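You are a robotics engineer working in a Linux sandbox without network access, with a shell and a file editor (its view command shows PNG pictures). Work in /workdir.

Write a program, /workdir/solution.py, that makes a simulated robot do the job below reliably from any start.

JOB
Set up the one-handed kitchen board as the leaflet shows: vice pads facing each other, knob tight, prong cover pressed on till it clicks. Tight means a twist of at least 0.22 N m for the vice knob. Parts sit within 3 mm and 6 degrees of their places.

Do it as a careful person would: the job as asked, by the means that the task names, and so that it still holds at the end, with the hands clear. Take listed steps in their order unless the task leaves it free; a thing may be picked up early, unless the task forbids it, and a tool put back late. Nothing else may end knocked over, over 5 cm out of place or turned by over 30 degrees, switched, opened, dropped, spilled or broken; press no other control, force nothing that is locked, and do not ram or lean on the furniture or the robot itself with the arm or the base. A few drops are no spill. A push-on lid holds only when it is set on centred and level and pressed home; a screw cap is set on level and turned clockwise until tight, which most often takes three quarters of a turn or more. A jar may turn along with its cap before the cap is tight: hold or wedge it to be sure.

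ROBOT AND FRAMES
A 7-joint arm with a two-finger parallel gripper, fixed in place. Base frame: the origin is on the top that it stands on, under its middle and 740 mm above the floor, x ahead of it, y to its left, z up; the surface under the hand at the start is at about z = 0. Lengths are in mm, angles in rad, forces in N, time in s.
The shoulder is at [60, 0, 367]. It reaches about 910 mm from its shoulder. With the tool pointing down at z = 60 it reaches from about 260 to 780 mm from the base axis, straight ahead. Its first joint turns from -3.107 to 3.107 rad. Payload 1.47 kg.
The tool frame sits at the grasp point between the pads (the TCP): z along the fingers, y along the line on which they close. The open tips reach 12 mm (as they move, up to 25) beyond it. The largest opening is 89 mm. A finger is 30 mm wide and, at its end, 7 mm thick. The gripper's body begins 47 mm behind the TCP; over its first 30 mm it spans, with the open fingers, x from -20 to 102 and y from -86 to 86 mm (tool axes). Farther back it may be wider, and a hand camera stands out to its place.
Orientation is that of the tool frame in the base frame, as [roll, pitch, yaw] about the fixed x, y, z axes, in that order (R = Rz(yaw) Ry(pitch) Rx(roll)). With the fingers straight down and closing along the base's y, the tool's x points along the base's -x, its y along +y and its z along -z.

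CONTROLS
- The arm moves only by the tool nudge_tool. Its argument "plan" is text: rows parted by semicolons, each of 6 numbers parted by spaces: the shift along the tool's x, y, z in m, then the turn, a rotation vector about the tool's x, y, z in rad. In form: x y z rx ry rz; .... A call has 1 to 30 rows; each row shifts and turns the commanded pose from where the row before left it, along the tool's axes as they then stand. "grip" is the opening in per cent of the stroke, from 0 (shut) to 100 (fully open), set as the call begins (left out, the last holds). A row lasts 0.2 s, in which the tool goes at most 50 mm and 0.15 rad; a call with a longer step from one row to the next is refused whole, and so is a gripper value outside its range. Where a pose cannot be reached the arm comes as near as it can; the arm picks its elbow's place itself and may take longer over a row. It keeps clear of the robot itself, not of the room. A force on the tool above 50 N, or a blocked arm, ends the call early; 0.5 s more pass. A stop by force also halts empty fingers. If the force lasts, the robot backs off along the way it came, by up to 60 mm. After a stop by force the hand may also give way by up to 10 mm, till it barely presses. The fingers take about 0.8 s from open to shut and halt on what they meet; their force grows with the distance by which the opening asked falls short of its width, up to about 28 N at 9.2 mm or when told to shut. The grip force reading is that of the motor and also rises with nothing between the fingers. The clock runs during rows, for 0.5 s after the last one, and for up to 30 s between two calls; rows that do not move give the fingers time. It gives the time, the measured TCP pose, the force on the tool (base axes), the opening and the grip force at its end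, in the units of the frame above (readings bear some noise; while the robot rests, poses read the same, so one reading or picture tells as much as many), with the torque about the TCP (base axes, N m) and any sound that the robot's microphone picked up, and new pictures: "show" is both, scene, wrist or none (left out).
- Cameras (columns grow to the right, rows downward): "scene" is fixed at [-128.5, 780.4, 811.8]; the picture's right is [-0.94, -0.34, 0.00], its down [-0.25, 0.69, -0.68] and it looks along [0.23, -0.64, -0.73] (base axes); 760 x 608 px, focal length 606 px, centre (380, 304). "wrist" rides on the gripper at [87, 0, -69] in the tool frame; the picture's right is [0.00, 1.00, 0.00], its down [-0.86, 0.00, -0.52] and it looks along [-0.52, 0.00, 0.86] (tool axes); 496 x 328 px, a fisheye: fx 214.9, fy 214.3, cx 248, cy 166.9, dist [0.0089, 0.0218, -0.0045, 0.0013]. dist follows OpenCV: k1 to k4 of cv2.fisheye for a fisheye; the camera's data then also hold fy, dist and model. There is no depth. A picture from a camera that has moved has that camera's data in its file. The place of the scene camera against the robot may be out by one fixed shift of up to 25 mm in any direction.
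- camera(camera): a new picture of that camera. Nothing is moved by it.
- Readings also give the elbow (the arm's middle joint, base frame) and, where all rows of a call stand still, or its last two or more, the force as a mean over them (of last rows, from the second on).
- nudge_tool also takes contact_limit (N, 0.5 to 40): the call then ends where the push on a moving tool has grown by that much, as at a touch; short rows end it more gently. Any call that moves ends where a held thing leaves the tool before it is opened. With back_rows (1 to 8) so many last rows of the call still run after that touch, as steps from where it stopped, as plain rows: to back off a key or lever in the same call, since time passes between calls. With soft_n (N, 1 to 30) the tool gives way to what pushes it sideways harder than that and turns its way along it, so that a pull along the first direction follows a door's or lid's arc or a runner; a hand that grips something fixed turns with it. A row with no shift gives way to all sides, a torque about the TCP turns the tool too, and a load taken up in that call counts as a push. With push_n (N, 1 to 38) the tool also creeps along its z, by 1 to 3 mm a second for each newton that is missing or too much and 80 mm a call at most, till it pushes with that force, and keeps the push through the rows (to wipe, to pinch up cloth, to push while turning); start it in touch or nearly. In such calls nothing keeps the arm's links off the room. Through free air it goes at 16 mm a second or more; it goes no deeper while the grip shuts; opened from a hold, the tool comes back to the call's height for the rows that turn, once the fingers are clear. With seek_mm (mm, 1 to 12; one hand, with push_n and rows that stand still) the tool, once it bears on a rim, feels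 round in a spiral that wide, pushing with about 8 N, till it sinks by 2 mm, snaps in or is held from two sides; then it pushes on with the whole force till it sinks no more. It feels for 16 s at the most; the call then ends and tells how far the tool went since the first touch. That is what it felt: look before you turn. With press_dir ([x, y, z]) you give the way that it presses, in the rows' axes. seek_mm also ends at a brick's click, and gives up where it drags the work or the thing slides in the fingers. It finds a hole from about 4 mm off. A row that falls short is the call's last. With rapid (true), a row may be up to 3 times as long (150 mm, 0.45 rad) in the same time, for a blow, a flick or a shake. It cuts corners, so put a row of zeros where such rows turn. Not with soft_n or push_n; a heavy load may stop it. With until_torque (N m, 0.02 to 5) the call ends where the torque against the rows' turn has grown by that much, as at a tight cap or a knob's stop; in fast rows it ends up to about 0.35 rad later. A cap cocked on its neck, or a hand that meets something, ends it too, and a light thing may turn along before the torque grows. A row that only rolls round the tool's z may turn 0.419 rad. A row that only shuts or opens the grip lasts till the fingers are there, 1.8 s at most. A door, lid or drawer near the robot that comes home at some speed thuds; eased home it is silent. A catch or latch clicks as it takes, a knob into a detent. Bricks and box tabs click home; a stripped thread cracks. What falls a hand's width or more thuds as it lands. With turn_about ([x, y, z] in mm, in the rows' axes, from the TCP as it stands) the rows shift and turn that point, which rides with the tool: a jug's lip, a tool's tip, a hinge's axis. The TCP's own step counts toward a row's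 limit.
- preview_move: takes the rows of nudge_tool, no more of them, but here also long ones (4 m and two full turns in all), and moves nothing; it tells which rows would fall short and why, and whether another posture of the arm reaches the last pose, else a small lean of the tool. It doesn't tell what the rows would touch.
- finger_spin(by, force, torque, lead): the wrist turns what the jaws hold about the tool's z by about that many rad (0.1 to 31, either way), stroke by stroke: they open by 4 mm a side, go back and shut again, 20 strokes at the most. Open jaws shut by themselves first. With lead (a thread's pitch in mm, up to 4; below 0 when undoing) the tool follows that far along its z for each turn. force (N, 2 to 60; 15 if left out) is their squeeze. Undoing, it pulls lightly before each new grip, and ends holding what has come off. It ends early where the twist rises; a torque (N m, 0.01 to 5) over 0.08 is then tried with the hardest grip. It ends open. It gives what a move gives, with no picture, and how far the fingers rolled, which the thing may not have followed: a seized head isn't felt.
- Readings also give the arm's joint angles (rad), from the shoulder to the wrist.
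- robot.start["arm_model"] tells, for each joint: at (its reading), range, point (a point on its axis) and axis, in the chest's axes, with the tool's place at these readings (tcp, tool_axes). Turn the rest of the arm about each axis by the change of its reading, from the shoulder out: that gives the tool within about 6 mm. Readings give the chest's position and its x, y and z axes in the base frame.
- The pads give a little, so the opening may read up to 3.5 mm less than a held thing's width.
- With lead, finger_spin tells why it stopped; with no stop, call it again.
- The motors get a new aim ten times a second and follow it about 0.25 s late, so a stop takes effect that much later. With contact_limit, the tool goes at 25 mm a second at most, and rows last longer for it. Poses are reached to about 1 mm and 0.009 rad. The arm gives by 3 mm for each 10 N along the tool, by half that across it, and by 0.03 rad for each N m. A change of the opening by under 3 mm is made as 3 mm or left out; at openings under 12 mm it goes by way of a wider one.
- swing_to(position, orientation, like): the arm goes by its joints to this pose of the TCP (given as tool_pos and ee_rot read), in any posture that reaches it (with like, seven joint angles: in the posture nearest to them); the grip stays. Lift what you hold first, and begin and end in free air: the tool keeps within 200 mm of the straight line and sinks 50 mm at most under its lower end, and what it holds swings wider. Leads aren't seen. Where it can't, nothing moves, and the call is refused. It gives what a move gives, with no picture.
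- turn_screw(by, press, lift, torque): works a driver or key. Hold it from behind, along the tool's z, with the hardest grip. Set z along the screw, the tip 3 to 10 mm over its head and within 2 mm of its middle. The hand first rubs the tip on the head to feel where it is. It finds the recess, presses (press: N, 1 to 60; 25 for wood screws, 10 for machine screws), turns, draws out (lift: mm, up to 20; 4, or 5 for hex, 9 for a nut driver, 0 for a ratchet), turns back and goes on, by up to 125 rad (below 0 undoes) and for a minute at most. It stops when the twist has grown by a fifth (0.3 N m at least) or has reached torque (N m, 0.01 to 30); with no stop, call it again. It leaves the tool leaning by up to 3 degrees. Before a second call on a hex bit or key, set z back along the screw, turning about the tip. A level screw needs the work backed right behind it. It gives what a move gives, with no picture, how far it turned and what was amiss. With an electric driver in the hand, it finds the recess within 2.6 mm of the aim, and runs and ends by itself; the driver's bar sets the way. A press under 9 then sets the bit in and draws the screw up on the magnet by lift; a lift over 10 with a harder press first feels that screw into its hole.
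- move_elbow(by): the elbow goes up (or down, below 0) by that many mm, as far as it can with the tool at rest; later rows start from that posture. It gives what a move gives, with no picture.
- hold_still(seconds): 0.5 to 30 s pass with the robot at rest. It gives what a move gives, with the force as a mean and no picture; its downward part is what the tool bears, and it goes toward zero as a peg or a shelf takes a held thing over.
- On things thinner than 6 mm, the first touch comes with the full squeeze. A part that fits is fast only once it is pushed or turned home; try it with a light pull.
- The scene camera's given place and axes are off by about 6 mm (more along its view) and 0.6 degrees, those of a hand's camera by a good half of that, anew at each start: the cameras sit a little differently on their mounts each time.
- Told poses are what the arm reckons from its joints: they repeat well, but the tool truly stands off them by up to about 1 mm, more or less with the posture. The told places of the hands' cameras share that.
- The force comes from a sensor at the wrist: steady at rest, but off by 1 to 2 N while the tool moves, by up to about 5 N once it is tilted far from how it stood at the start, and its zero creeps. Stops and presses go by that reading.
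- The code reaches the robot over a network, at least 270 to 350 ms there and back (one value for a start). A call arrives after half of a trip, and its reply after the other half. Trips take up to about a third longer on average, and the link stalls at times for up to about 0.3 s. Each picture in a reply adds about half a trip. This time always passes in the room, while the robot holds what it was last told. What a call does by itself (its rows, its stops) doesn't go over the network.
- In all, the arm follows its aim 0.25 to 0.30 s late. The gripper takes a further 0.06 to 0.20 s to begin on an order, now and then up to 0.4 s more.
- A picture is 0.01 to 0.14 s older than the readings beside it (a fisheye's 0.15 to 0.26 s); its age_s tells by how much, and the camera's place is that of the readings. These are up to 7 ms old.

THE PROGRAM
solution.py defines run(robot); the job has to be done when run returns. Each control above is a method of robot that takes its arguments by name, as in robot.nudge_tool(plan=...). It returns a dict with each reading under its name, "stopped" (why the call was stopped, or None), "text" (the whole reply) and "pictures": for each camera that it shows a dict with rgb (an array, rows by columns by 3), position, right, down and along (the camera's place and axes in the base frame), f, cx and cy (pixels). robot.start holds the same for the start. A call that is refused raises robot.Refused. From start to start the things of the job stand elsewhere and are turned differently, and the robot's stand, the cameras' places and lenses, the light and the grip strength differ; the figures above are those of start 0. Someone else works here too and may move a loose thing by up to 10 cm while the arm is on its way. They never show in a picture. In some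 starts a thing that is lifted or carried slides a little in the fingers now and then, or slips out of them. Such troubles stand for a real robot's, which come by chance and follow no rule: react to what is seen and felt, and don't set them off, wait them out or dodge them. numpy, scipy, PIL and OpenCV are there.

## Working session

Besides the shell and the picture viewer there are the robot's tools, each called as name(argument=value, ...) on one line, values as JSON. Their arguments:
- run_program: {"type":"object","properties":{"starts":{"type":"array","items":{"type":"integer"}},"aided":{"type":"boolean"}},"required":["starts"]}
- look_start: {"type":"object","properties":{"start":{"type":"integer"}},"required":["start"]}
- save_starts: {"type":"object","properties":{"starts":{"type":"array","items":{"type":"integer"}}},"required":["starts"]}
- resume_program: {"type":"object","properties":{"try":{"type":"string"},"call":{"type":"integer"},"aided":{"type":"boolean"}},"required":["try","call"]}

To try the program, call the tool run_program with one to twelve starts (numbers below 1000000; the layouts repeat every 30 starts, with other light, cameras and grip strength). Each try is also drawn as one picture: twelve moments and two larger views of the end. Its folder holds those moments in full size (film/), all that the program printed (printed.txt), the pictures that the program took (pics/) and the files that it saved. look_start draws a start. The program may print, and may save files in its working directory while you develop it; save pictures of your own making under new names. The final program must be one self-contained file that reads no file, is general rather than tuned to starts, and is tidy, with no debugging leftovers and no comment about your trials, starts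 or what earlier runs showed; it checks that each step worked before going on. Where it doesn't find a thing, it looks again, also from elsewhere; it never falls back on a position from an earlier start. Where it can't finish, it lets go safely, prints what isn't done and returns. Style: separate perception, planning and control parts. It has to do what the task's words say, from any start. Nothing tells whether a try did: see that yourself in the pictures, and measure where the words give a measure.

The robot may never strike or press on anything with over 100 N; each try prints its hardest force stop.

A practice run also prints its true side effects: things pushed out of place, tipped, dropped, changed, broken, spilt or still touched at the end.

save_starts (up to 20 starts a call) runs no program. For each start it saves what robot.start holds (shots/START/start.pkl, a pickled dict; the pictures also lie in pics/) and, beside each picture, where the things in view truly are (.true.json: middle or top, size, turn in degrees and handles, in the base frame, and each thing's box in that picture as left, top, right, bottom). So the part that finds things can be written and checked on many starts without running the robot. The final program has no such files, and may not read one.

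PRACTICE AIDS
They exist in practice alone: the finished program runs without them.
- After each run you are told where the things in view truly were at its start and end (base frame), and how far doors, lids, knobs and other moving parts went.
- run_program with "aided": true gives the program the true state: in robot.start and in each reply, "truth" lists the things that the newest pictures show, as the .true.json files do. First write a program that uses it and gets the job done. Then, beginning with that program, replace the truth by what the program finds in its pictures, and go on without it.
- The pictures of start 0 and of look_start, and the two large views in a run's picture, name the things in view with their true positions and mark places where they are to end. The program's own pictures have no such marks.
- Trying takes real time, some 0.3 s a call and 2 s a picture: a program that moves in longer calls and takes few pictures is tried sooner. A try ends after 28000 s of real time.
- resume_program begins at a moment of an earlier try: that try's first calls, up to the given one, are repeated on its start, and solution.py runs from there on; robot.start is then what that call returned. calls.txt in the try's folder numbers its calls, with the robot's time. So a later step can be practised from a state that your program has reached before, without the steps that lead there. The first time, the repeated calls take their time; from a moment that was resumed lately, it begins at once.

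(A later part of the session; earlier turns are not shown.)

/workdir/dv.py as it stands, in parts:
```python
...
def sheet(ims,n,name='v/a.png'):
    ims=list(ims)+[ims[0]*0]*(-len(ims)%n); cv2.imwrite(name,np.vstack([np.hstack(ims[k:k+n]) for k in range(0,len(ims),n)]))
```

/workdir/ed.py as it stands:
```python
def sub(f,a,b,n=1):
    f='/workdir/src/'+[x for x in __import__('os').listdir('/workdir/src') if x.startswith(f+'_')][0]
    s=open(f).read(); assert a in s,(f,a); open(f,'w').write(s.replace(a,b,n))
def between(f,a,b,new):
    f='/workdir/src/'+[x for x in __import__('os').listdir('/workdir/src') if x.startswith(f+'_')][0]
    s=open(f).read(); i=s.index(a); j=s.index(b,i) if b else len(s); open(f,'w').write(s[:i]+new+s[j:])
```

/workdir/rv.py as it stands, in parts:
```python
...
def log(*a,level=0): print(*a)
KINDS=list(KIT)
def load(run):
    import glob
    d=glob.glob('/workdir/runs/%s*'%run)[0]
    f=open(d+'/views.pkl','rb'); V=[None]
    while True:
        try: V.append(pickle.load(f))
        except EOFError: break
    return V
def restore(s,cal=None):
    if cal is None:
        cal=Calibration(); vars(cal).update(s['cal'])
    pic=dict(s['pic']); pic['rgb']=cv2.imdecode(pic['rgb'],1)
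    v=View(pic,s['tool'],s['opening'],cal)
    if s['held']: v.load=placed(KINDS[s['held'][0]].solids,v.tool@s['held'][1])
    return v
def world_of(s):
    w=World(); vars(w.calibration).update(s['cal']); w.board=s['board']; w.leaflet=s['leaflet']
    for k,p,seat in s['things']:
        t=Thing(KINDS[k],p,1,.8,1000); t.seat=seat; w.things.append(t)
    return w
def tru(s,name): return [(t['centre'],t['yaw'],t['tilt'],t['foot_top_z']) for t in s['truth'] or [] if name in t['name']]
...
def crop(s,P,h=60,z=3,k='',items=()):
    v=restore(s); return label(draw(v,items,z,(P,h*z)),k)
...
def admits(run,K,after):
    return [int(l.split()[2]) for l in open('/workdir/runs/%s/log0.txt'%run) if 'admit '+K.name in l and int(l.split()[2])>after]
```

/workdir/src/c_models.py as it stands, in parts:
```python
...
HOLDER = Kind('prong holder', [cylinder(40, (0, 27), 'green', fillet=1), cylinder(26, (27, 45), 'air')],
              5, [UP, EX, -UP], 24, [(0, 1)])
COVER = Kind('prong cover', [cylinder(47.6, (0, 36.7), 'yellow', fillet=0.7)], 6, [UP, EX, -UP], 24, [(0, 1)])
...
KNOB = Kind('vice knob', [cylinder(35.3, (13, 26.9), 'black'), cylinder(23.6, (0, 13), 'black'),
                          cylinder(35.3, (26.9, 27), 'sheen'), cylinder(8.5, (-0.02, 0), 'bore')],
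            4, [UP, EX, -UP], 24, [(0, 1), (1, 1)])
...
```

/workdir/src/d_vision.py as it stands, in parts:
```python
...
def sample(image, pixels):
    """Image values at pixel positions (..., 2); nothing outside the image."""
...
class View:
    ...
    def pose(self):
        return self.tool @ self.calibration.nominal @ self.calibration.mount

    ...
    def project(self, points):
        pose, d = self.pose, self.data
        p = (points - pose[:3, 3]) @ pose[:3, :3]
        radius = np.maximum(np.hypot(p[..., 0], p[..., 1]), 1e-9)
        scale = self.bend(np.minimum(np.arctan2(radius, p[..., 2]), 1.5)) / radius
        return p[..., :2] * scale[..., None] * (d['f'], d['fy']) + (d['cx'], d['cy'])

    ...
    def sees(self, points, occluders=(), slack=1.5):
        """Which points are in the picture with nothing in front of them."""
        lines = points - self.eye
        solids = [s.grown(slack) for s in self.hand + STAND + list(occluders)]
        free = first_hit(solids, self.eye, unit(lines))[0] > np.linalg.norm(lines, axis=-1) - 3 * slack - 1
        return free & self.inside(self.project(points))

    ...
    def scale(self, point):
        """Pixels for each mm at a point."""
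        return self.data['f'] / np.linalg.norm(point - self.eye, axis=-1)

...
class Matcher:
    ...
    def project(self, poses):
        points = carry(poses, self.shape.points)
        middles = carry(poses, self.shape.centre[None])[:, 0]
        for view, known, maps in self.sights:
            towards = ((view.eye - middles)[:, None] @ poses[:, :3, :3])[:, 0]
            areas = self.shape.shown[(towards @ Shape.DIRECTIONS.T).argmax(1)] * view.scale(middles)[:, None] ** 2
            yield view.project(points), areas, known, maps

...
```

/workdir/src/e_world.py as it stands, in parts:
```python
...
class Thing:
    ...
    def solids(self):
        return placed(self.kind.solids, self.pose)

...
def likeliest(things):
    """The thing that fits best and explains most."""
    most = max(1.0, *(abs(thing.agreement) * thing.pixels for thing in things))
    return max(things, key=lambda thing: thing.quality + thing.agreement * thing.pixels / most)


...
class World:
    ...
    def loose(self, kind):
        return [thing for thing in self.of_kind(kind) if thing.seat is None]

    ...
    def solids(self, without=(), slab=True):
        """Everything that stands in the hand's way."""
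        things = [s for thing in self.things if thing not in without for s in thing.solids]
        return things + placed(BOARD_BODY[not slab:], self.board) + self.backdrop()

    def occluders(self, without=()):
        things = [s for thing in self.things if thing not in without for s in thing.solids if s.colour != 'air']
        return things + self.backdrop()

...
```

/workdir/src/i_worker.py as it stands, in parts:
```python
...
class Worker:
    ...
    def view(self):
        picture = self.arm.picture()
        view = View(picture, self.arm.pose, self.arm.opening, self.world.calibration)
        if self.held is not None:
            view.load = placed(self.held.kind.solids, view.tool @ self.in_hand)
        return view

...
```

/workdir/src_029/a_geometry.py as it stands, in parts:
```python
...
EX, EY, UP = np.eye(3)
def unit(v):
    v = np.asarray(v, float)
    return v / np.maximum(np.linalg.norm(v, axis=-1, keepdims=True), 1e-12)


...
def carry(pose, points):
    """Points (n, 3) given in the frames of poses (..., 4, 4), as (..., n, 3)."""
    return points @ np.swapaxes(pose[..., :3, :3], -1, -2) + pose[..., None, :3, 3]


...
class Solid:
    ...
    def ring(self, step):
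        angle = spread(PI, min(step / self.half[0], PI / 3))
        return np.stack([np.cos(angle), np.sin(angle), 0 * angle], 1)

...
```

View /workdir/v/a.png

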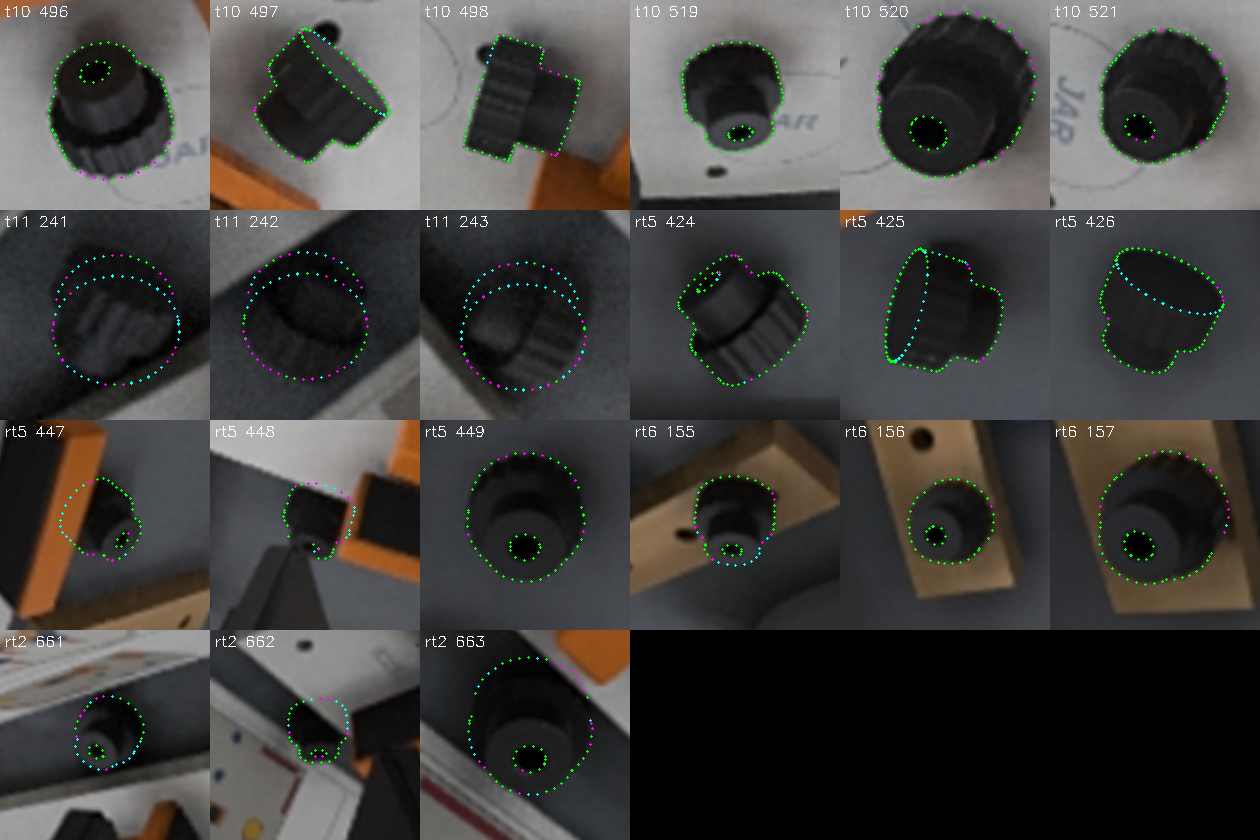

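```bash
cd /workdir && python - <<'EOF'
from ed import *
sub('e',"""    return max(things, key=lambda thing: thing.quality + thing.agreement * thing.pixels / most)""",
"""    weight = 0.4 if things[0].kind is KNOB else 1.0
    return max(things, key=lambda thing: thing.quality + weight * thing.agreement * thing.pixels / most)""")
EOF
cat > q.py <<'EOF'
from rv import *
import glob,os
def measure(solid,side,view,occ):
    r=solid.half[0]; ring=solid.ring(1.5); normal=side*solid.pose[:3,2]
    discs=[np.concatenate([ring*k for k in radii])+side*solid.half[2]*UP for radii in ([r-1.4],np.arange(2,r-5,1.5))]
    rim,inner=[carry(solid.pose,d) for d in discs]
    facing=unit(view.eye-rim.mean(0))@normal
    if facing<0.25 or not view.sees(rim,occ).all() or view.scale(rim[0])<0.6: return None
    out=[facing]
    for img in (view.grey,view.rgb.min(2)):
        a,b=[np.log(sample(img,view.project(p))+0.03) for p in (rim,inner)]
        out+= [np.median(a)-np.median(b), np.percentile(b,98)-np.median(b)]
    return out
res={}
for run in sorted(os.path.basename(d) for d in glob.glob('runs/029*')+glob.glob('runs/033*')+glob.glob('runs/028*')):
    if not os.path.exists('runs/'+run+'/views.pkl'): continue
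    V=load(run+'/')  if False else None
    f=open('runs/'+run+'/views.pkl','rb'); V=[None]
    while True:
        try: V.append(pickle.load(f))
        except EOFError: break
    for K in (COVER,HOLDER):
        for k in admits(run,K,21):
            if k+1>=len(V): continue
            w=world_of(V[k+1]); T=w.loose(K)
            if not T: continue
            t=T[0]; views=[restore(V[j],w.calibration) for j in (k-2,k-1,k)]
            m={side:[measure(t.solids[0],side,v,w.occluders([t])) for v in views] for side in (1,-1)}
            print(run,K.name[6:],k,t.pose[2,:3].round(1),[x[2] for x in tru(V[k],K.name)],'|'.join('%+d: '%side+' '.join(str(np.round(x,2)) for x in m[side] if x is not None) for side in (1,-1)))
EOF
OMP_NUM_THREADS=1 python q.py | cut -c1-220
```

```text
028_start14 cover 46 [-0. -0.  1.] [0] +1: [ 0.84 -0.01  0.07  0.18  0.21] [0.58 0.03 0.06 0.37 0.11] [0.61 0.03 0.02 0.33 0.04]|-1: 
028_start14 holder 38 [-0. -0.  1.] [0] +1: [ 0.85 -0.    0.13 -0.01  0.14] [0.85 0.13 0.12 0.15 0.2 ] [0.61 0.14 0.14 0.16 0.23]|-1: 
028_start19 cover 48 [ 0. -0.  1.] [0] +1: [ 0.98 -0.01  0.05  0.34  0.24] [ 0.61 -0.02  0.03  0.4   0.19] [0.61 0.   0.02 0.38 0.1 ]|-1: 
028_start19 holder 40 [-0. -0.  1.] [0] +1: [0.86 0.08 0.12 0.14 0.12] [ 0.86 -0.06  0.21 -0.04  0.26] [0.63 0.05 0.12 0.12 0.22]|-1: 
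028_start20 cover 55 [ 0. -0.  1.] [0] +1: [ 0.86 -0.01  0.07  0.3   0.33] [0.85 0.01 0.02 0.3  0.08] [ 0.61 -0.07  0.02 -0.01  0.07]|-1: 
028_start20 holder 47 [0. 0. 1.] [0] +1: [ 0.86 -0.02  0.09 -0.02  0.1 ] [0.86 0.09 0.22 0.15 0.38] [0.62 0.06 0.12 0.11 0.29]|-1: 
028_start21 cover 60 [ 0. -0.  1.] [0] +1: [ 0.98 -0.01  0.06  0.26  0.29] [0.6  0.   0.04 0.37 0.25] [0.6  0.   0.03 0.42 0.11]|-1: 
028_start21 holder 52 [-0.  0.  1.] [0] +1: [ 0.86 -0.03  0.32 -0.03  0.39] [0.86 0.08 0.11 0.14 0.13] [0.62 0.1  0.19 0.13 0.34]|-1: 
028_start22 cover 52 [-0. -0.  1.] [0] +1: [0.85 0.05 0.14 0.29 0.32] [0.6  0.06 0.04 0.36 0.09] [ 0.85 -0.03  0.05  0.32  0.19]|-1: 
028_start22 holder 44 [-0. -0.  1.] [0] +1: [0.86 0.05 0.16 0.05 0.17] [0.86 0.1  0.11 0.14 0.19] [0.63 0.12 0.11 0.13 0.17]|-1: 
028_start23 cover 46 [0. 0. 1.] [0] +1: [ 0.85 -0.02  0.05  0.45  0.13] [ 0.85 -0.06  0.04  0.02  0.1 ] [ 0.6  -0.07  0.05  0.08  0.1 ]|-1: 
028_start23 holder 38 [-0.  0.  1.] [0] +1: [0.86 0.16 0.16 0.19 0.21] [0.85 0.11 0.19 0.13 0.25] [0.61 0.1  0.11 0.15 0.13]|-1: 
028_start24 cover 52 [0. 0. 1.] [0] +1: [0.84 0.05 0.15 0.24 0.35] [0.59 0.02 0.05 0.38 0.09] [ 0.84 -0.03  0.06  0.09  0.23]|-1: 
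028_start24 holder 44 [-0.  0.  1.] [0] +1: [0.85 0.09 0.17 0.09 0.19] [0.85 0.09 0.09 0.12 0.18] [0.61 0.12 0.13 0.17 0.21]|-1: 
028_start25 cover 48 [-0.  0.  1.] [0] +1: [ 0.84 -0.03  0.09  0.07  0.26] [0.59 0.   0.03 0.37 0.11] [0.59 0.   0.03 0.4  0.08]|-1: 
028_start25 holder 40 [-0.  0.  1.] [0] +1: [0.85 0.03 0.21 0.07 0.26] [0.85 0.08 0.11 0.12 0.12] [0.61 0.09 0.15 0.14 0.3 ]|-1: 
028_start26 cover 46 [ 0. -0.  1.] [0] +1: [0.85 0.01 0.11 0.18 0.3 ] [ 0.59 -0.01  0.05  0.4   0.14] [ 0.6  -0.03  0.05  0.39  0.19]|-1: 
028_start26 holder 38 [ 0. -0.  1.] [0] +1: [ 0.86 -0.04  0.11 -0.05  0.14] [0.85 0.09 0.16 0.14 0.22] [0.61 0.07 0.1  0.12 0.27]|-1: 
028_start27 cover 48 [0. 0. 1.] [0] +1: [ 0.85 -0.01  0.07  0.21  0.17] [0.61 0.03 0.05 0.26 0.09] [ 0.6  -0.02  0.04  0.35  0.23]|-1: 
028_start27 holder 40 [ 0. -0.  1.] [0] +1: [0.86 0.06 0.2  0.1  0.21] [0.86 0.08 0.13 0.12 0.13] [0.62 0.08 0.12 0.16 0.26]|-1: 
028_start28 cover 48 [0. 0. 1.] [0] +1: [ 0.85 -0.01  0.06  0.39  0.23] [0.85 0.01 0.03 0.31 0.07] [ 0.59 -0.11  0.02 -0.14  0.06]|-1: 
028_start28 holder 40 [-0.  0.  1.] [0] +1: [0.86 0.07 0.2  0.1  0.26] [0.85 0.1  0.13 0.14 0.22] [0.61 0.13 0.13 0.18 0.24]|-1: 
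029_start30 cover 48 [-0. -0.  1.] [] +1: [ 0.85 -0.03  0.06  0.47  0.17] [ 0.6  -0.11  0.02 -0.1   0.07] [ 0.6  -0.04  0.02  0.42  0.1 ]|-1: 
029_start30 holder 40 [0. 0. 1.] [] +1: [0.86 0.02 0.18 0.03 0.21] [0.85 0.08 0.1  0.14 0.11] [0.63 0.08 0.1  0.15 0.17]|-1: 
029_start31 cover 50 [0. 0. 1.] [] +1: [0.86 0.02 0.03 0.42 0.11] [ 0.62 -0.02  0.03  0.14  0.09] [ 0.86 -0.03  0.08  0.18  0.29]|-1: 
029_start31 holder 42 [ 0. -0.  1.] [] +1: [0.87 0.03 0.14 0.05 0.16] [0.87 0.12 0.21 0.14 0.37] [0.64 0.09 0.1  0.14 0.13]|-1: 
029_start32 cover 52 [-0. -0.  1.] [] +1: [0.85 0.09 0.18 0.33 0.38] [ 0.6  -0.01  0.03  0.41  0.09] [0.6  0.05 0.04 0.38 0.1 ]|-1: 
029_start32 holder 38 [-0. -0.  1.] [] +1: [0.86 0.11 0.19 0.17 0.19] [ 0.86 -0.02  0.17  0.    0.2 ] [0.62 0.08 0.25 0.12 0.39]|-1: 
029_start32 holder 41 [-0. -0.  1.] [] +1: [0.87 0.07 0.13 0.16 0.14] [0.6  0.06 0.1  0.1  0.11]|-1: 
029_start32 holder 44 [ 0. -0.  1.] [] +1: [0.86 0.06 0.16 0.09 0.18] [0.86 0.08 0.09 0.12 0.1 ] [0.62 0.07 0.13 0.15 0.16]|-1: 
029_start33 cover 48 [-0.  0.  1.] [] +1: [ 0.85 -0.07  0.03  0.34  0.13] [ 0.59 -0.12  0.02 -0.11  0.06] [ 0.59 -0.03  0.03  0.42  0.1 ]|-1: 
029_start33 holder 38 [ 0. -0.  1.] [] +1: [0.85 0.09 0.17 0.14 0.2 ] [0.85 0.09 0.12 0.12 0.21] [0.61 0.1  0.12 0.17 0.14]|-1: 
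029_start34 cover 48 [ 0. -0.  1.] [] +1: [ 0.84 -0.05  0.06  0.3   0.28] [ 0.84 -0.03  0.04  0.28  0.08] [ 0.58 -0.09  0.02 -0.11  0.06]|-1: 
029_start34 holder 40 [-0. -0.  1.] [] +1: [0.84 0.07 0.19 0.1  0.21] [0.85 0.07 0.11 0.1  0.17] [0.6  0.11 0.1  0.18 0.11]|-1: 
029_start35 cover 46 [ 0. -0.  1.] [] +1: [ 0.61 -0.04  0.05  0.26  0.23] [ 0.98 -0.02  0.07  0.2   0.24] [0.61 0.03 0.04 0.35 0.08]|-1: 
029_start35 holder 38 [0. 0. 1.] [] +1: [0.86 0.07 0.18 0.05 0.23] [0.86 0.15 0.18 0.18 0.15] [0.63 0.07 0.15 0.13 0.15]|-1: 
029_start36 cover 46 [ 0. -0.  1.] [] +1: [ 0.85 -0.01  0.04  0.41  0.21] [ 0.85 -0.09  0.03 -0.07  0.07] [ 0.59 -0.    0.05  0.44  0.11]|-1: 
029_start36 holder 38 [0. 0. 1.] [] +1: [0.98 0.05 0.22 0.08 0.28] [0.61 0.12 0.11 0.17 0.09] [0.73 0.1  0.11 0.15 0.11]|-1: 
029_start37 cover 49 [-0.  0.  1.] [] +1: [ 0.85 -0.03  0.07  0.37  0.23] [ 0.61 -0.04  0.05  0.33  0.23] [ 0.61 -0.03  0.04  0.41  0.1 ]|-1: 
029_start37 holder 40 [0. 0. 1.] [] +1: [0.86 0.07 0.17 0.12 0.2 ] [0.86 0.07 0.12 0.11 0.12] [0.62 0.11 0.11 0.16 0.11]|-1: 
029_start38 cover 48 [-0.  0.  1.] [] +1: [ 0.85 -0.05  0.09  0.44  0.24] [0.6  0.03 0.04 0.43 0.09] [ 0.6  -0.08  0.02 -0.06  0.05]|-1: 
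029_start38 holder 40 [0. 0. 1.] [] +1: [0.86 0.05 0.23 0.08 0.24] [0.86 0.09 0.14 0.14 0.15] [0.86 0.03 0.2  0.07 0.25]|-1: 
029_start39 cover 48 [ 0. -0.  1.] [] +1: [ 0.86 -0.03  0.08  0.21  0.21] [0.61 0.03 0.08 0.4  0.13] [ 0.61 -0.    0.04  0.39  0.13]|-1: 
029_start39 holder 40 [-0. -0.  1.] [] +1: [0.87 0.06 0.19 0.09 0.21] [0.86 0.09 0.17 0.13 0.19] [0.62 0.11 0.11 0.18 0.15]|-1: 
029_start40 cover 105 [0. 0. 1.] [] +1: [0.85 0.05 0.12 0.25 0.35] [0.6  0.03 0.05 0.4  0.11] [ 0.6  -0.01  0.03  0.39  0.21]|-1: 
029_start40 holder 96 [-0.  0.  1.] [] +1: [0.86 0.08 0.19 0.1  0.22] [0.86 0.1  0.12 0.14 0.18] [0.62 0.1  0.14 0.18 0.31]|-1: 
029_start41 cover 50 [0. 0. 1.] [] +1: [0.86 0.08 0.13 0.33 0.31] [0.61 0.04 0.04 0.4  0.1 ] [ 0.61 -0.02  0.05  0.27  0.23]|-1: 
029_start41 holder 42 [ 0. -0.  1.] [] +1: [ 0.86 -0.05  0.33 -0.07  0.4 ] [0.86 0.1  0.13 0.15 0.16] [0.62 0.08 0.1  0.12 0.24]|-1: 
033_start0 cover 123 [-0.  0.  1.] [0] +1: [ 0.86 -0.01  0.1   0.17  0.21] [0.86 0.02 0.06 0.35 0.14] [ 0.62 -0.01  0.04  0.4   0.13]|-1: 
033_start0 cover 126 [ 1. -0.  0.] [90] +1: |-1: 
033_start0 cover 129 [1. 0. 0.] [90] +1: [0.51 0.07 0.17 0.49 0.16]|-1: 
033_start0 cover 138 [ 0. -0.  1.] [0] +1: [0.86 0.01 0.04 0.46 0.11] [ 0.86 -0.05  0.06  0.07  0.16] [ 0.62 -0.01  0.05  0.4   0.09]|-1: 
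033_start0 holder 109 [-0.  0.  1.] [0] +1: [0.87 0.06 0.15 0.07 0.18] [0.87 0.09 0.09 0.13 0.13] [0.64 0.12 0.1  0.17 0.13]|-1: 
033_start0 holder 112 [1. 0. 0.] [90] +1: [0.7  0.12 0.64 0.25 0.9 ]|-1: 
033_start0 holder 115 [ 1. -0.  0.] [90] +1: [0.33 0.15 0.72 0.13 0.93]|-1: [0.4  0.56 1.38 0.46 1.44]
033_start10 cover 87 [0. 0. 1.] [0] +1: [ 0.85 -0.01  0.06  0.4   0.21] [ 0.6  -0.    0.02  0.4   0.1 ] [ 0.6  -0.13  0.03 -0.18  0.06]|-1: 
033_start10 cover 90 [-0. -0.  1.] [180] +1: [0.78 1.63 0.85 2.42 1.27] [0.73 0.86 0.46 1.85 1.15]|-1: 
033_start10 cover 93 [0. 0. 1.] [180] +1: [0.85 1.08 0.56 1.64 0.73] [0.6  1.31 0.75 2.22 1.36] [0.6  0.7  0.46 1.7  1.23]|-1: 
033_start10 cover 111 [0. 0. 1.] [180] +1: [0.85 1.39 0.89 2.05 1.65] [0.85 1.18 0.63 1.88 0.83] [0.6  0.66 0.48 1.71 1.34]|-1: 
033_start10 cover 129 [-0. -0.  1.] [180] +1: [0.85 0.96 0.48 1.64 0.88] [0.6  1.04 0.58 2.08 1.4 ] [0.6  1.46 0.7  2.64 1.46]|-1: 
033_start10 cover 146 [ 0. -0.  1.] [180] +1: [0.85 1.15 0.61 1.74 0.78] [0.6  0.73 0.37 1.8  1.19] [0.6  1.47 0.66 2.66 1.4 ]|-1: 
033_start10 cover 163 [0. 0. 1.] [180] +1: [0.85 0.94 0.52 1.61 0.9 ] [0.85 1.48 0.75 2.03 0.93] [0.59 1.31 0.87 2.15 1.41]|-1: 
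033_start10 cover 180 [-0. -0.  1.] [180] +1: [0.85 0.98 0.5  1.66 0.78] [0.6  1.   0.66 2.07 1.39] [0.6  1.45 0.67 2.63 1.4 ]|-1: 
033_start10 cover 196 [ 0. -0.  1.] [180] +1: [0.85 1.34 0.61 2.15 1.13] [0.6  0.66 0.45 1.65 0.95] [0.6  1.26 0.77 2.18 1.29]|-1: 
033_start10 cover 203 [0. 0. 1.] [180] +1: [0.9  1.46 0.87 2.07 1.78] [0.63 0.83 0.5  1.75 1.12] [0.48 0.67 0.61 1.9  1.57]|-1: 
033_start10 cover 206 [-0. -0.  1.] [180] +1: [0.85 1.01 0.53 1.63 0.83] [0.6  1.49 0.6  2.62 1.26] [0.6  1.16 0.76 2.07 1.37]|-1: 
033_start10 cover 223 [0. 0. 1.] [180] +1: [0.85 1.15 0.57 1.83 0.85] [0.85 1.43 0.96 2.12 1.67] [0.6  0.68 0.48 1.72 1.02]|-1: 
033_start10 cover 239 [ 0. -0.  1.] [180] +1: [0.85 1.04 0.55 1.69 0.82] [0.61 1.05 0.68 2.08 1.35] [0.61 1.47 0.62 2.69 1.12]|-1: 
033_start10 cover 256 [-0. -0.  1.] [180] +1: [0.85 1.15 0.63 1.82 0.9 ] [0.6  0.61 0.47 1.79 1.34] [0.6  1.45 0.64 2.67 1.33]|-1: 
033_start10 cover 273 [ 0. -0.  1.] [180] +1: [0.85 1.16 0.62 1.81 0.87] [0.6  0.67 0.4  1.81 1.22] [0.6  1.46 0.66 2.68 1.23]|-1: 
033_start10 cover 292 [ 0. -0.  1.] [180] +1: [0.85 1.   0.5  1.67 0.81] [0.6  1.   0.67 2.06 1.39] [0.6  1.47 0.68 2.69 1.47]|-1: 
033_start10 cover 309 [ 0. -0.  1.] [180] +1: [0.85 1.14 0.62 1.79 0.91] [0.6  0.71 0.42 1.82 1.17] [0.6  1.48 0.69 2.65 1.26]|-1: 
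033_start10 cover 326 [0. 0. 1.] [180] +1: [0.85 0.97 0.52 1.55 0.81] [0.6  1.48 0.68 2.76 1.32] [0.61 1.14 0.66 2.04 1.29]|-1: 
033_start10 cover 343 [-0. -0.  1.] [180] +1: [0.85 1.16 0.58 1.8  0.88] [0.6  0.64 0.54 1.83 1.35] [0.6  1.48 0.56 2.58 1.19]|-1: 
033_start10 cover 361 [ 0. -0.  1.] [180] +1: [0.85 1.43 0.91 2.16 1.72] [0.85 1.16 0.63 1.69 0.82] [0.6  0.69 0.4  1.69 1.27]|-1: 
033_start10 cover 378 [ 0. -0.  1.] [180] +1: [0.86 0.98 0.53 1.62 0.8 ] [0.6  1.47 0.68 2.61 1.21] [0.6  1.07 0.65 2.03 1.09]|-1: 
033_start10 cover 395 [ 0. -0.  1.] [180] +1: [0.85 1.04 0.55 1.63 0.87] [0.6  1.02 0.66 2.02 1.35] [0.6  1.47 0.69 2.65 1.44]|-1: 
033_start10 holder 73 [-0.  0.  1.] [0] +1: [0.86 0.09 0.19 0.13 0.22] [0.86 0.09 0.1  0.12 0.2 ] [0.62 0.11 0.1  0.17 0.17]|-1: 
033_start10 holder 76 [ 0. -0.  1.] [0] +1: [ 0.44 -0.05  0.37 -0.05  0.37] [0.85 0.03 0.23 0.1  0.38] [ 0.64 -0.07  0.16 -0.01  0.2 ]|-1: 
033_start10 holder 79 [-0.  0.  1.] [0] +1: [0.86 0.1  0.25 0.12 0.28] [0.86 0.05 0.17 0.09 0.22] [0.62 0.08 0.31 0.1  0.49]|-1: 
033_start11 holder 71 [-0.  0.  1.] [0] +1: [ 0.86 -0.07  0.21 -0.07  0.28] [0.86 0.08 0.12 0.14 0.15] [0.63 0.09 0.13 0.14 0.19]|-1: 
033_start11 holder 74 [-0.9  0.5  0.1] [91] +1: [0.3  0.19 0.49 0.13 0.56]|-1: [0.71 0.56 0.43 0.77 0.64]
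033_start11 holder 77 [-0.9  0.5  0.1] [91] +1: [0.69 0.52 1.43 0.65 1.59]|-1: 
033_start11 holder 80 [ 1. -0.  0.] [91] +1: |-1: [0.63 0.47 0.11 0.67 0.13]
033_start11 holder 86 [ 1. -0. -0.] [90] +1: [0.31 0.11 0.1  0.23 0.12]|-1: [0.42 0.25 1.2  0.21 1.37]
033_start11 holder 101 [ 0. -0. -1.] [180] +1: |-1: [0.85 0.03 0.12 0.08 0.12] [0.61 0.06 0.05 0.14 0.06] [0.61 0.02 0.05 0.13 0.07]
033_start11 holder 104 [-0. -0. -1.] [180] +1: |-1: [ 0.87 -0.15  0.05 -0.13  0.07] [0.69 0.02 0.11 0.08 0.1 ] [0.64 0.05 0.07 0.15 0.07]
033_start11 holder 107 [-0. -0. -1.] [180] +1: |-1: [ 0.86 -0.09  0.05 -0.03  0.07] [0.64 0.02 0.06 0.09 0.07] [0.64 0.04 0.08 0.12 0.08]
033_start11 holder 110 [-0. -0. -1.] [180] +1: |-1: [ 0.86 -0.05  0.06  0.01  0.08] [0.64 0.05 0.07 0.14 0.09] [0.64 0.04 0.08 0.14 0.07]
033_start11 holder 113 [-0. -0. -1.] [180] +1: |-1: [ 0.87 -0.09  0.05 -0.04  0.07] [0.64 0.05 0.07 0.11 0.08] [0.64 0.05 0.08 0.16 0.08]
033_start11 holder 116 [-0. -0. -1.] [180] +1: |-1: [ 0.87 -0.07  0.05  0.    0.06] [0.64 0.02 0.06 0.09 0.07] [0.64 0.05 0.08 0.13 0.1 ]
033_start11 holder 119 [-0. -0. -1.] [180] +1: |-1: [ 0.86 -0.07  0.05 -0.02  0.06] [0.64 0.03 0.06 0.1  0.07] [0.64 0.04 0.07 0.14 0.08]
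033_start11 holder 122 [-0. -0. -1.] [180] +1: |-1: [ 0.86 -0.07  0.05 -0.02  0.07] [0.64 0.04 0.07 0.12 0.08] [0.64 0.04 0.08 0.12 0.08]
033_start11 holder 125 [-0. -0. -1.] [180] +1: |-1: [ 0.86 -0.08  0.05 -0.04  0.06] [0.64 0.02 0.06 0.11 0.08] [0.64 0.04 0.07 0.12 0.07]
033_start11 holder 128 [-0. -0. -1.] [180] +1: |-1: [ 0.86 -0.06  0.05 -0.02  0.07] [0.64 0.02 0.06 0.09 0.07] [0.64 0.04 0.07 0.11 0.07]
033_start11 holder 131 [-0. -0. -1.] [180] +1: |-1: [ 0.86 -0.1   0.05 -0.06  0.07] [0.64 0.02 0.07 0.1  0.09] [0.64 0.04 0.07 0.12 0.08]
033_start11 holder 134 [-0. -0. -1.] [180] +1: |-1: [ 0.86 -0.07  0.05 -0.02  0.06] [0.64 0.01 0.06 0.08 0.07] [0.64 0.04 0.07 0.13 0.08]
033_start11 holder 137 [-0. -0. -1.] [180] +1: |-1: [ 0.86 -0.07  0.05 -0.02  0.06] [0.64 0.03 0.06 0.12 0.06] [0.64 0.06 0.07 0.15 0.07]
033_start11 holder 140 [-0. -0. -1.] [180] +1: |-1: [ 0.86 -0.06  0.05  0.02  0.07] [0.64 0.02 0.06 0.1  0.06] [0.64 0.04 0.07 0.14 0.08]
033_start11 holder 143 [-0. -0. -1.] [180] +1: |-1: [ 0.86 -0.04  0.06  0.    0.07] [0.64 0.03 0.07 0.09 0.08] [0.64 0.04 0.07 0.16 0.07]
033_start11 holder 146 [-0. -0. -1.] [180] +1: |-1: [ 0.86 -0.07  0.05 -0.03  0.06] [0.64 0.04 0.05 0.12 0.07] [0.64 0.04 0.08 0.12 0.08]
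033_start2 cover 41 [-0. -0.  1.] [0] +1: |-1: 
033_start2 holder 41 [-0. -0.  1.] [0] +1: |-1: 
033_start2 holder 103 [-0.  0.  1.] [0] +1: [0.86 0.11 0.18 0.14 0.19] [0.86 0.02 0.26 0.06 0.36] [0.62 0.08 0.28 0.12 0.49]|-1: 
033_start2 holder 106 [ 1. -0.  0.] [90] +1: [0.4  0.18 1.25 0.12 1.45]|-1: [0.5  0.28 0.14 0.37 0.16]
033_start2 holder 109 [ 1. -0. -0.] [90] +1: [0.65 0.12 1.2  0.1  1.44]|-1: [0.29 0.23 0.13 0.28 0.12]
033_start2 holder 112 [ 1. -0.  0.] [90] +1: [0.3  0.   0.06 0.01 0.06]|-1: 
033_start2 holder 115 [ 1. -0. -0.] [90] +1: [0.7  0.17 0.08 0.32 0.1 ]|-1: 
033_start2 holder 134 [ 1. -0.  0.] [90] +1: [0.31 0.24 0.07 0.28 0.08]|-1: [0.6  0.13 0.49 0.17 0.81]
033_start2 holder 142 [-0. -0.  1.] [180] +1: [ 0.86 -0.    0.09  0.06  0.1 ] [0.63 0.14 0.03 0.24 0.04] [0.74 0.17 0.05 0.24 0.04]|-1: 
033_start2 holder 150 [-0.  0.  1.] [180] +1: [0.86 0.01 0.09 0.1  0.09] [0.65 0.1  0.04 0.18 0.05] [0.67 0.07 0.05 0.09 0.04]|-1: 
033_start2 holder 164 [ 0.  0. -1.] [] +1: |-1: [ 0.85 -0.1   0.04 -0.09  0.06] [ 0.58 -0.05  0.03 -0.    0.04] [0.57 0.02 0.04 0.14 0.05]
033_start2 holder 171 [ 1.  0. -0.] [90] +1: [0.29 0.1  1.2  0.06 1.33]|-1: [0.7  0.03 0.07 0.14 0.07]
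033_start2 holder 184 [ 1.  0. -0.] [90] +1: [0.32 0.12 0.42 0.14 0.68]|-1: [0.71 0.3  0.09 0.38 0.11] [0.4  0.28 0.08 0.28 0.09]
033_start2 holder 193 [ 1. -0.  0.] [90] +1: [0.71 0.   0.05 0.01 0.05] [0.53 0.3  1.09 0.34 1.35]|-1: 
033_start2 holder 196 [1. 0. 0.] [90] +1: [0.68 0.21 0.08 0.36 0.09]|-1: 
033_start2 holder 199 [ 1. -0. -0.] [90] +1: [ 0.42  0.    0.07 -0.    0.07]|-1: [0.63 0.2  1.49 0.25 1.73]
033_start2 holder 202 [ 1.  0. -0.] [90] +1: [0.33 0.1  0.05 0.23 0.06]|-1: [0.41 0.27 1.55 0.21 1.73]
033_start2 holder 219 [ 1.  0. -0.] [90] +1: [0.29 0.24 0.09 0.27 0.09]|-1: 
033_start2 holder 227 [0. 0. 1.] [180] +1: [0.85 0.02 0.08 0.09 0.09] [0.63 0.14 0.03 0.26 0.04] [0.75 0.16 0.06 0.24 0.05]|-1: 
033_start2 holder 235 [ 0. -0.  1.] [180] +1: [0.87 0.   0.03 0.07 0.04] [0.61 0.19 0.04 0.34 0.05] [0.62 0.09 0.04 0.17 0.04]|-1: 
033_start2 holder 243 [0. 0. 1.] [180] +1: [0.85 0.02 0.02 0.1  0.03] [0.65 0.12 0.02 0.26 0.03] [0.65 0.11 0.03 0.25 0.04]|-1: 
033_start2 holder 251 [-0.  0.  1.] [180] +1: [ 0.85 -0.    0.03  0.06  0.04] [0.6  0.21 0.05 0.36 0.05] [0.66 0.09 0.04 0.16 0.04]|-1: 
033_start2 holder 258 [0. 0. 1.] [180] +1: [0.82 0.39 1.09 0.6  1.27] [0.81 0.05 0.03 0.14 0.04] [0.54 0.3  0.03 0.48 0.04]|-1: 
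033_start2 holder 261 [-0. -0.  1.] [180] +1: [0.85 0.   0.09 0.06 0.09] [0.64 0.12 0.03 0.22 0.04] [0.74 0.19 0.06 0.27 0.05]|-1: 
033_start2 holder 268 [0. 0. 1.] [180] +1: [0.8  0.07 0.02 0.15 0.03] [0.53 0.27 0.02 0.44 0.03]|-1: 
033_start2 holder 271 [0. 0. 1.] [180] +1: [0.85 0.02 0.03 0.1  0.04] [0.63 0.13 0.02 0.25 0.03] [0.66 0.15 0.03 0.31 0.04]|-1: 
033_start2 holder 276 [-0.  0.  1.] [180] +1: [ 0.65 -0.12  0.12 -0.21  0.13] [0.83 0.07 0.03 0.18 0.04] [0.52 0.16 0.06 0.29 0.08]|-1: 
033_start2 holder 279 [ 0. -0.  1.] [180] +1: [0.86 0.03 0.03 0.13 0.04] [0.65 0.14 0.02 0.24 0.03] [0.65 0.18 0.04 0.33 0.03]|-1: 
033_start2 holder 289 [-0. -0.  1.] [180] +1: [ 0.86 -0.    0.03  0.05  0.05] [0.63 0.13 0.07 0.24 0.1 ] [0.68 0.09 0.05 0.13 0.04]|-1: 
033_start5 cover 76 [ 0. -0.  1.] [0] +1: [ 0.99 -0.02  0.09  0.19  0.31] [0.6  0.02 0.03 0.43 0.08] [ 0.61 -0.02  0.05  0.31  0.25]|-1: 
033_start5 cover 80 [ 0. -0.  1.] [0] +1: [0.86 0.02 0.11 0.39 0.28] [0.74 0.04 0.07 0.33 0.05] [ 0.69 -0.06  0.07 -0.03  0.2 ]|-1: 
033_start5 cover 83 [ 0. -0.  1.] [0] +1: [ 0.86 -0.05  0.03 -0.03  0.06] [0.86 0.01 0.04 0.44 0.09] [0.6  0.03 0.05 0.44 0.08]|-1: 
033_start5 cover 89 [ 0. -0.  1.] [180] +1: [0.96 0.02 0.07 0.02 0.07] [0.8  1.25 0.82 2.06 1.16] [0.88 0.98 0.49 1.73 0.59]|-1: 
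033_start5 cover 92 [ 0. -0.  1.] [180] +1: [0.85 0.93 0.5  1.51 0.68] [0.62 0.62 0.41 1.73 1.18] [0.85 1.42 0.9  2.   1.39]|-1: 
033_start5 cover 108 [ 0. -0.  1.] [180] +1: [0.85 1.18 0.62 1.66 0.91] [0.85 1.59 0.73 2.02 0.64] [0.61 0.83 0.54 1.69 1.09]|-1: 
033_start5 cover 124 [ 0. -0.  1.] [180] +1: [0.86 1.17 0.61 1.61 0.86] [0.86 1.52 0.7  1.9  0.63] [0.61 0.83 0.5  1.77 1.01]|-1: 
033_start5 cover 140 [-0. -0.  1.] [180] +1: [0.86 1.02 0.42 1.62 0.66] [0.86 1.66 0.76 1.93 0.74] [0.61 0.95 0.51 1.91 1.09]|-1: 
033_start5 cover 156 [ 0. -0.  1.] [180] +1: [0.85 1.01 0.46 1.6  0.82] [0.85 1.68 0.83 1.87 0.79] [0.61 0.95 0.45 1.9  0.89]|-1: 
033_start5 cover 173 [-0. -0.  1.] [180] +1: [0.85 1.61 0.74 1.83 0.63] [0.61 0.92 0.5  1.87 1.02] [0.6  0.78 0.51 1.79 1.18]|-1: 
033_start5 cover 189 [ 0. -0.  1.] [180] +1: [0.85 1.48 0.61 2.18 0.97] [0.61 0.66 0.5  1.77 1.47] [0.86 1.19 0.73 1.95 1.35]|-1: 
033_start5 cover 206 [ 0. -0.  1.] [180] +1: [0.86 0.97 0.43 1.6  0.77] [0.85 1.69 0.83 1.99 0.81] [0.61 0.95 0.48 1.87 0.98]|-1: 
033_start5 cover 218 [ 0. -0.  1.] [180] +1: [0.85 1.22 0.61 1.78 0.81] [0.87 1.52 0.71 1.93 0.66] [0.64 0.89 0.52 1.81 1.33]|-1: 
033_start5 cover 235 [-0. -0.  1.] [180] +1: [0.86 1.02 0.52 1.56 0.68] [0.86 1.64 0.8  1.92 0.86] [0.61 1.07 0.52 1.92 0.93]|-1: 
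033_start5 cover 252 [-0. -0.  1.] [180] +1: [0.85 1.   0.43 1.66 0.72] [0.85 1.65 0.75 1.93 0.77] [0.61 0.96 0.53 1.95 1.14]|-1: 
033_start5 cover 269 [-0. -0.  1.] [180] +1: [0.85 1.02 0.42 1.65 0.77] [0.85 1.65 0.76 1.99 0.73] [0.61 1.13 0.48 1.99 0.89]|-1: 
033_start5 cover 286 [ 0. -0.  1.] [180] +1: [0.85 1.65 0.77 1.91 0.64] [0.61 0.97 0.49 1.82 0.96] [0.61 0.78 0.6  1.71 1.23]|-1: 
033_start5 cover 304 [-0. -0.  1.] [180] +1: [0.85 1.01 0.47 1.62 0.76] [0.85 1.69 0.83 1.87 0.6 ] [0.61 1.13 0.44 1.92 0.66]|-1: 
033_start5 cover 320 [-0.  0.  1.] [180] +1: [0.85 0.92 0.44 1.51 0.67] [0.61 1.47 0.61 2.64 1.  ] [0.61 0.79 0.48 1.9  1.16]|-1: 
033_start5 cover 337 [ 0. -0.  1.] [180] +1: [0.85 1.61 0.89 1.97 0.93] [0.61 1.14 0.48 1.99 0.81] [0.6  0.9  0.5  1.83 1.01]|-1: 
033_start5 cover 353 [ 0. -0.  1.] [180] +1: [0.86 0.92 0.44 1.51 0.75] [0.61 1.41 0.56 2.58 1.08] [0.61 0.79 0.48 1.94 1.2 ]|-1: 
033_start5 cover 369 [ 0. -0.  1.] [180] +1: [0.85 0.99 0.45 1.65 0.75] [0.85 1.64 0.8  1.91 0.71] [0.61 0.93 0.46 1.87 0.78]|-1: 
033_start5 holder 62 [-0. -0.  1.] [0] +1: [0.86 0.11 0.22 0.16 0.26] [0.86 0.1  0.12 0.13 0.2 ] [0.63 0.07 0.13 0.14 0.16]|-1: 
033_start5 holder 65 [1. 0. 0.] [90] +1: |-1: 
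033_start5 holder 68 [ 1. -0.  0.] [90] +1: |-1: [0.7  0.39 0.12 0.4  0.11]
033_start6 cover 91 [-0.  0.  1.] [0] +1: [ 0.85 -0.02  0.06  0.14  0.3 ] [0.6  0.02 0.03 0.43 0.1 ] [ 0.6  -0.01  0.04  0.26  0.2 ]|-1: 
033_start6 cover 94 [ 1. -0.  0.] [90] +1: [0.56 0.2  0.19 0.43 0.35]|-1: 
033_start6 cover 97 [ 1. -0.  0.] [90] +1: [0.7  0.06 0.16 0.25 0.1 ]|-1: [0.27 0.17 0.3  0.56 0.56]
033_start6 cover 106 [-0. -0.  1.] [0] +1: [ 0.85 -0.03  0.04  0.22  0.18] [0.6  0.01 0.04 0.44 0.1 ] [0.6  0.01 0.03 0.36 0.08]|-1: 
033_start6 holder 65 [0. 0. 1.] [0] +1: [0.99 0.1  0.13 0.13 0.18] [0.61 0.11 0.12 0.15 0.21] [0.74 0.08 0.11 0.15 0.1 ]|-1: 
033_start6 holder 68 [ 1.  0. -0.] [90] +1: [0.38 0.1  0.4  0.2  0.63]|-1: [0.62 0.33 0.13 0.42 0.14]
033_start6 holder 71 [ 1.  0. -0.] [90] +1: [0.32 0.24 0.11 0.25 0.11]|-1: [0.66 0.14 0.76 0.23 1.06]
033_start6 holder 77 [-1. -0. -0.] [90] +1: [0.53 0.12 0.62 0.15 0.91]|-1: [0.42 0.24 0.11 0.33 0.11]
033_start6 holder 83 [0. 0. 1.] [0] +1: [0.86 0.09 0.15 0.14 0.2 ] [0.86 0.09 0.08 0.15 0.1 ] [0.63 0.1  0.1  0.14 0.16]|-1: 
```

```bash
cd /workdir && cat > q.py <<'EOF'
from rv import *
import glob,os
cases=[]
for run in sorted(os.path.basename(d) for d in glob.glob('runs/029*')+glob.glob('runs/033*')+glob.glob('runs/028*')+glob.glob('runs/027*')):
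    if not os.path.exists('runs/'+run+'/views.pkl'): continue
    f=open('runs/'+run+'/views.pkl','rb'); V=[None]
    while True:
        try: V.append(pickle.load(f))
        except EOFError: break
    for K in (COVER,HOLDER):
        for k in admits(run,K,21):
            if k+1>=len(V): continue
            w=world_of(V[k+1]); T=w.loose(K)
            if T: cases.append((run,k,KINDS.index(K),[V[j] for j in (k-2,k-1,k,k+1)]))
pickle.dump(cases,open('v/ends.pkl','wb')); print(len(cases))
EOF
OMP_NUM_THREADS=1 python q.py; cat > q2.py <<'EOF'
from rv import *
def measure(solid,side,view,occ):
    r=solid.half[0]; ring=solid.ring(1.0); normal=side*solid.pose[:3,2]
    inner=carry(solid.pose,np.concatenate([ring*k for k in np.arange(2,r-4,1.0)])+side*solid.half[2]*UP)
    facing=unit(view.eye-inner.mean(0))@normal
    if facing<0.4 or not view.sees(inner,occ).all() or view.scale(inner[0])<0.6: return None
    px=view.project(inner)
    red=np.log(view.rgb[...,0]+view.rgb[...,2]+0.06)
    hp=red-cv2.medianBlur(red,5); g=cv2.GaussianBlur(red,(0,0),0.8)-cv2.GaussianBlur(red,(0,0),3)
    s=sample(view.saturation,px)
    return [np.percentile(sample(g,px),99.5),np.median(s)-np.percentile(s,0.5)]
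R={}; ims=[]
for run,k,ki,S in pickle.load(open('v/ends.pkl','rb')):
    K=KINDS[ki]
    if K is not HOLDER: continue
    w=world_of(S[3]); t=w.loose(K)[0]; views=[restore(s,w.calibration) for s in S[:3]]
    T=tru(S[2],K.name); tilt=T[0][2] if T else 0
    if abs(t.pose[2,2])<0.9 or (run=='033_start2' and k==164): continue
    m=[measure(t.solids[0],np.sign(t.pose[2,2]),v,w.occluders([t])) for v in views]; m=[x for x in m if x]
    if m: R.setdefault(tilt>90,[]).append(np.r_[np.max(m,0),np.median(m,0)])
    if len(ims)<18 and tilt<90: ims+=[crop(s,t.middle,30,3,k) for s in S[:3]]
for key,v in R.items(): print(key,len(v)); print(np.percentile(v,[0,5,50,95,100],0))
sheet(ims,6)
EOF
OMP_NUM_THREADS=1 python q2.py
```

```text
164
False 34
[[0.135 0.179 0.056 0.101]
 [0.145 0.203 0.08  0.12 ]
 [0.233 0.304 0.148 0.195]
 [0.404 0.385 0.26  0.25 ]
 [0.428 0.408 0.283 0.272]]
True 29
[[0.033 0.019 0.029 0.018]
 [0.037 0.021 0.031 0.019]
 [0.089 0.042 0.045 0.035]
 [0.137 0.125 0.095 0.05 ]
 [0.408 0.441 0.118 0.053]]
```

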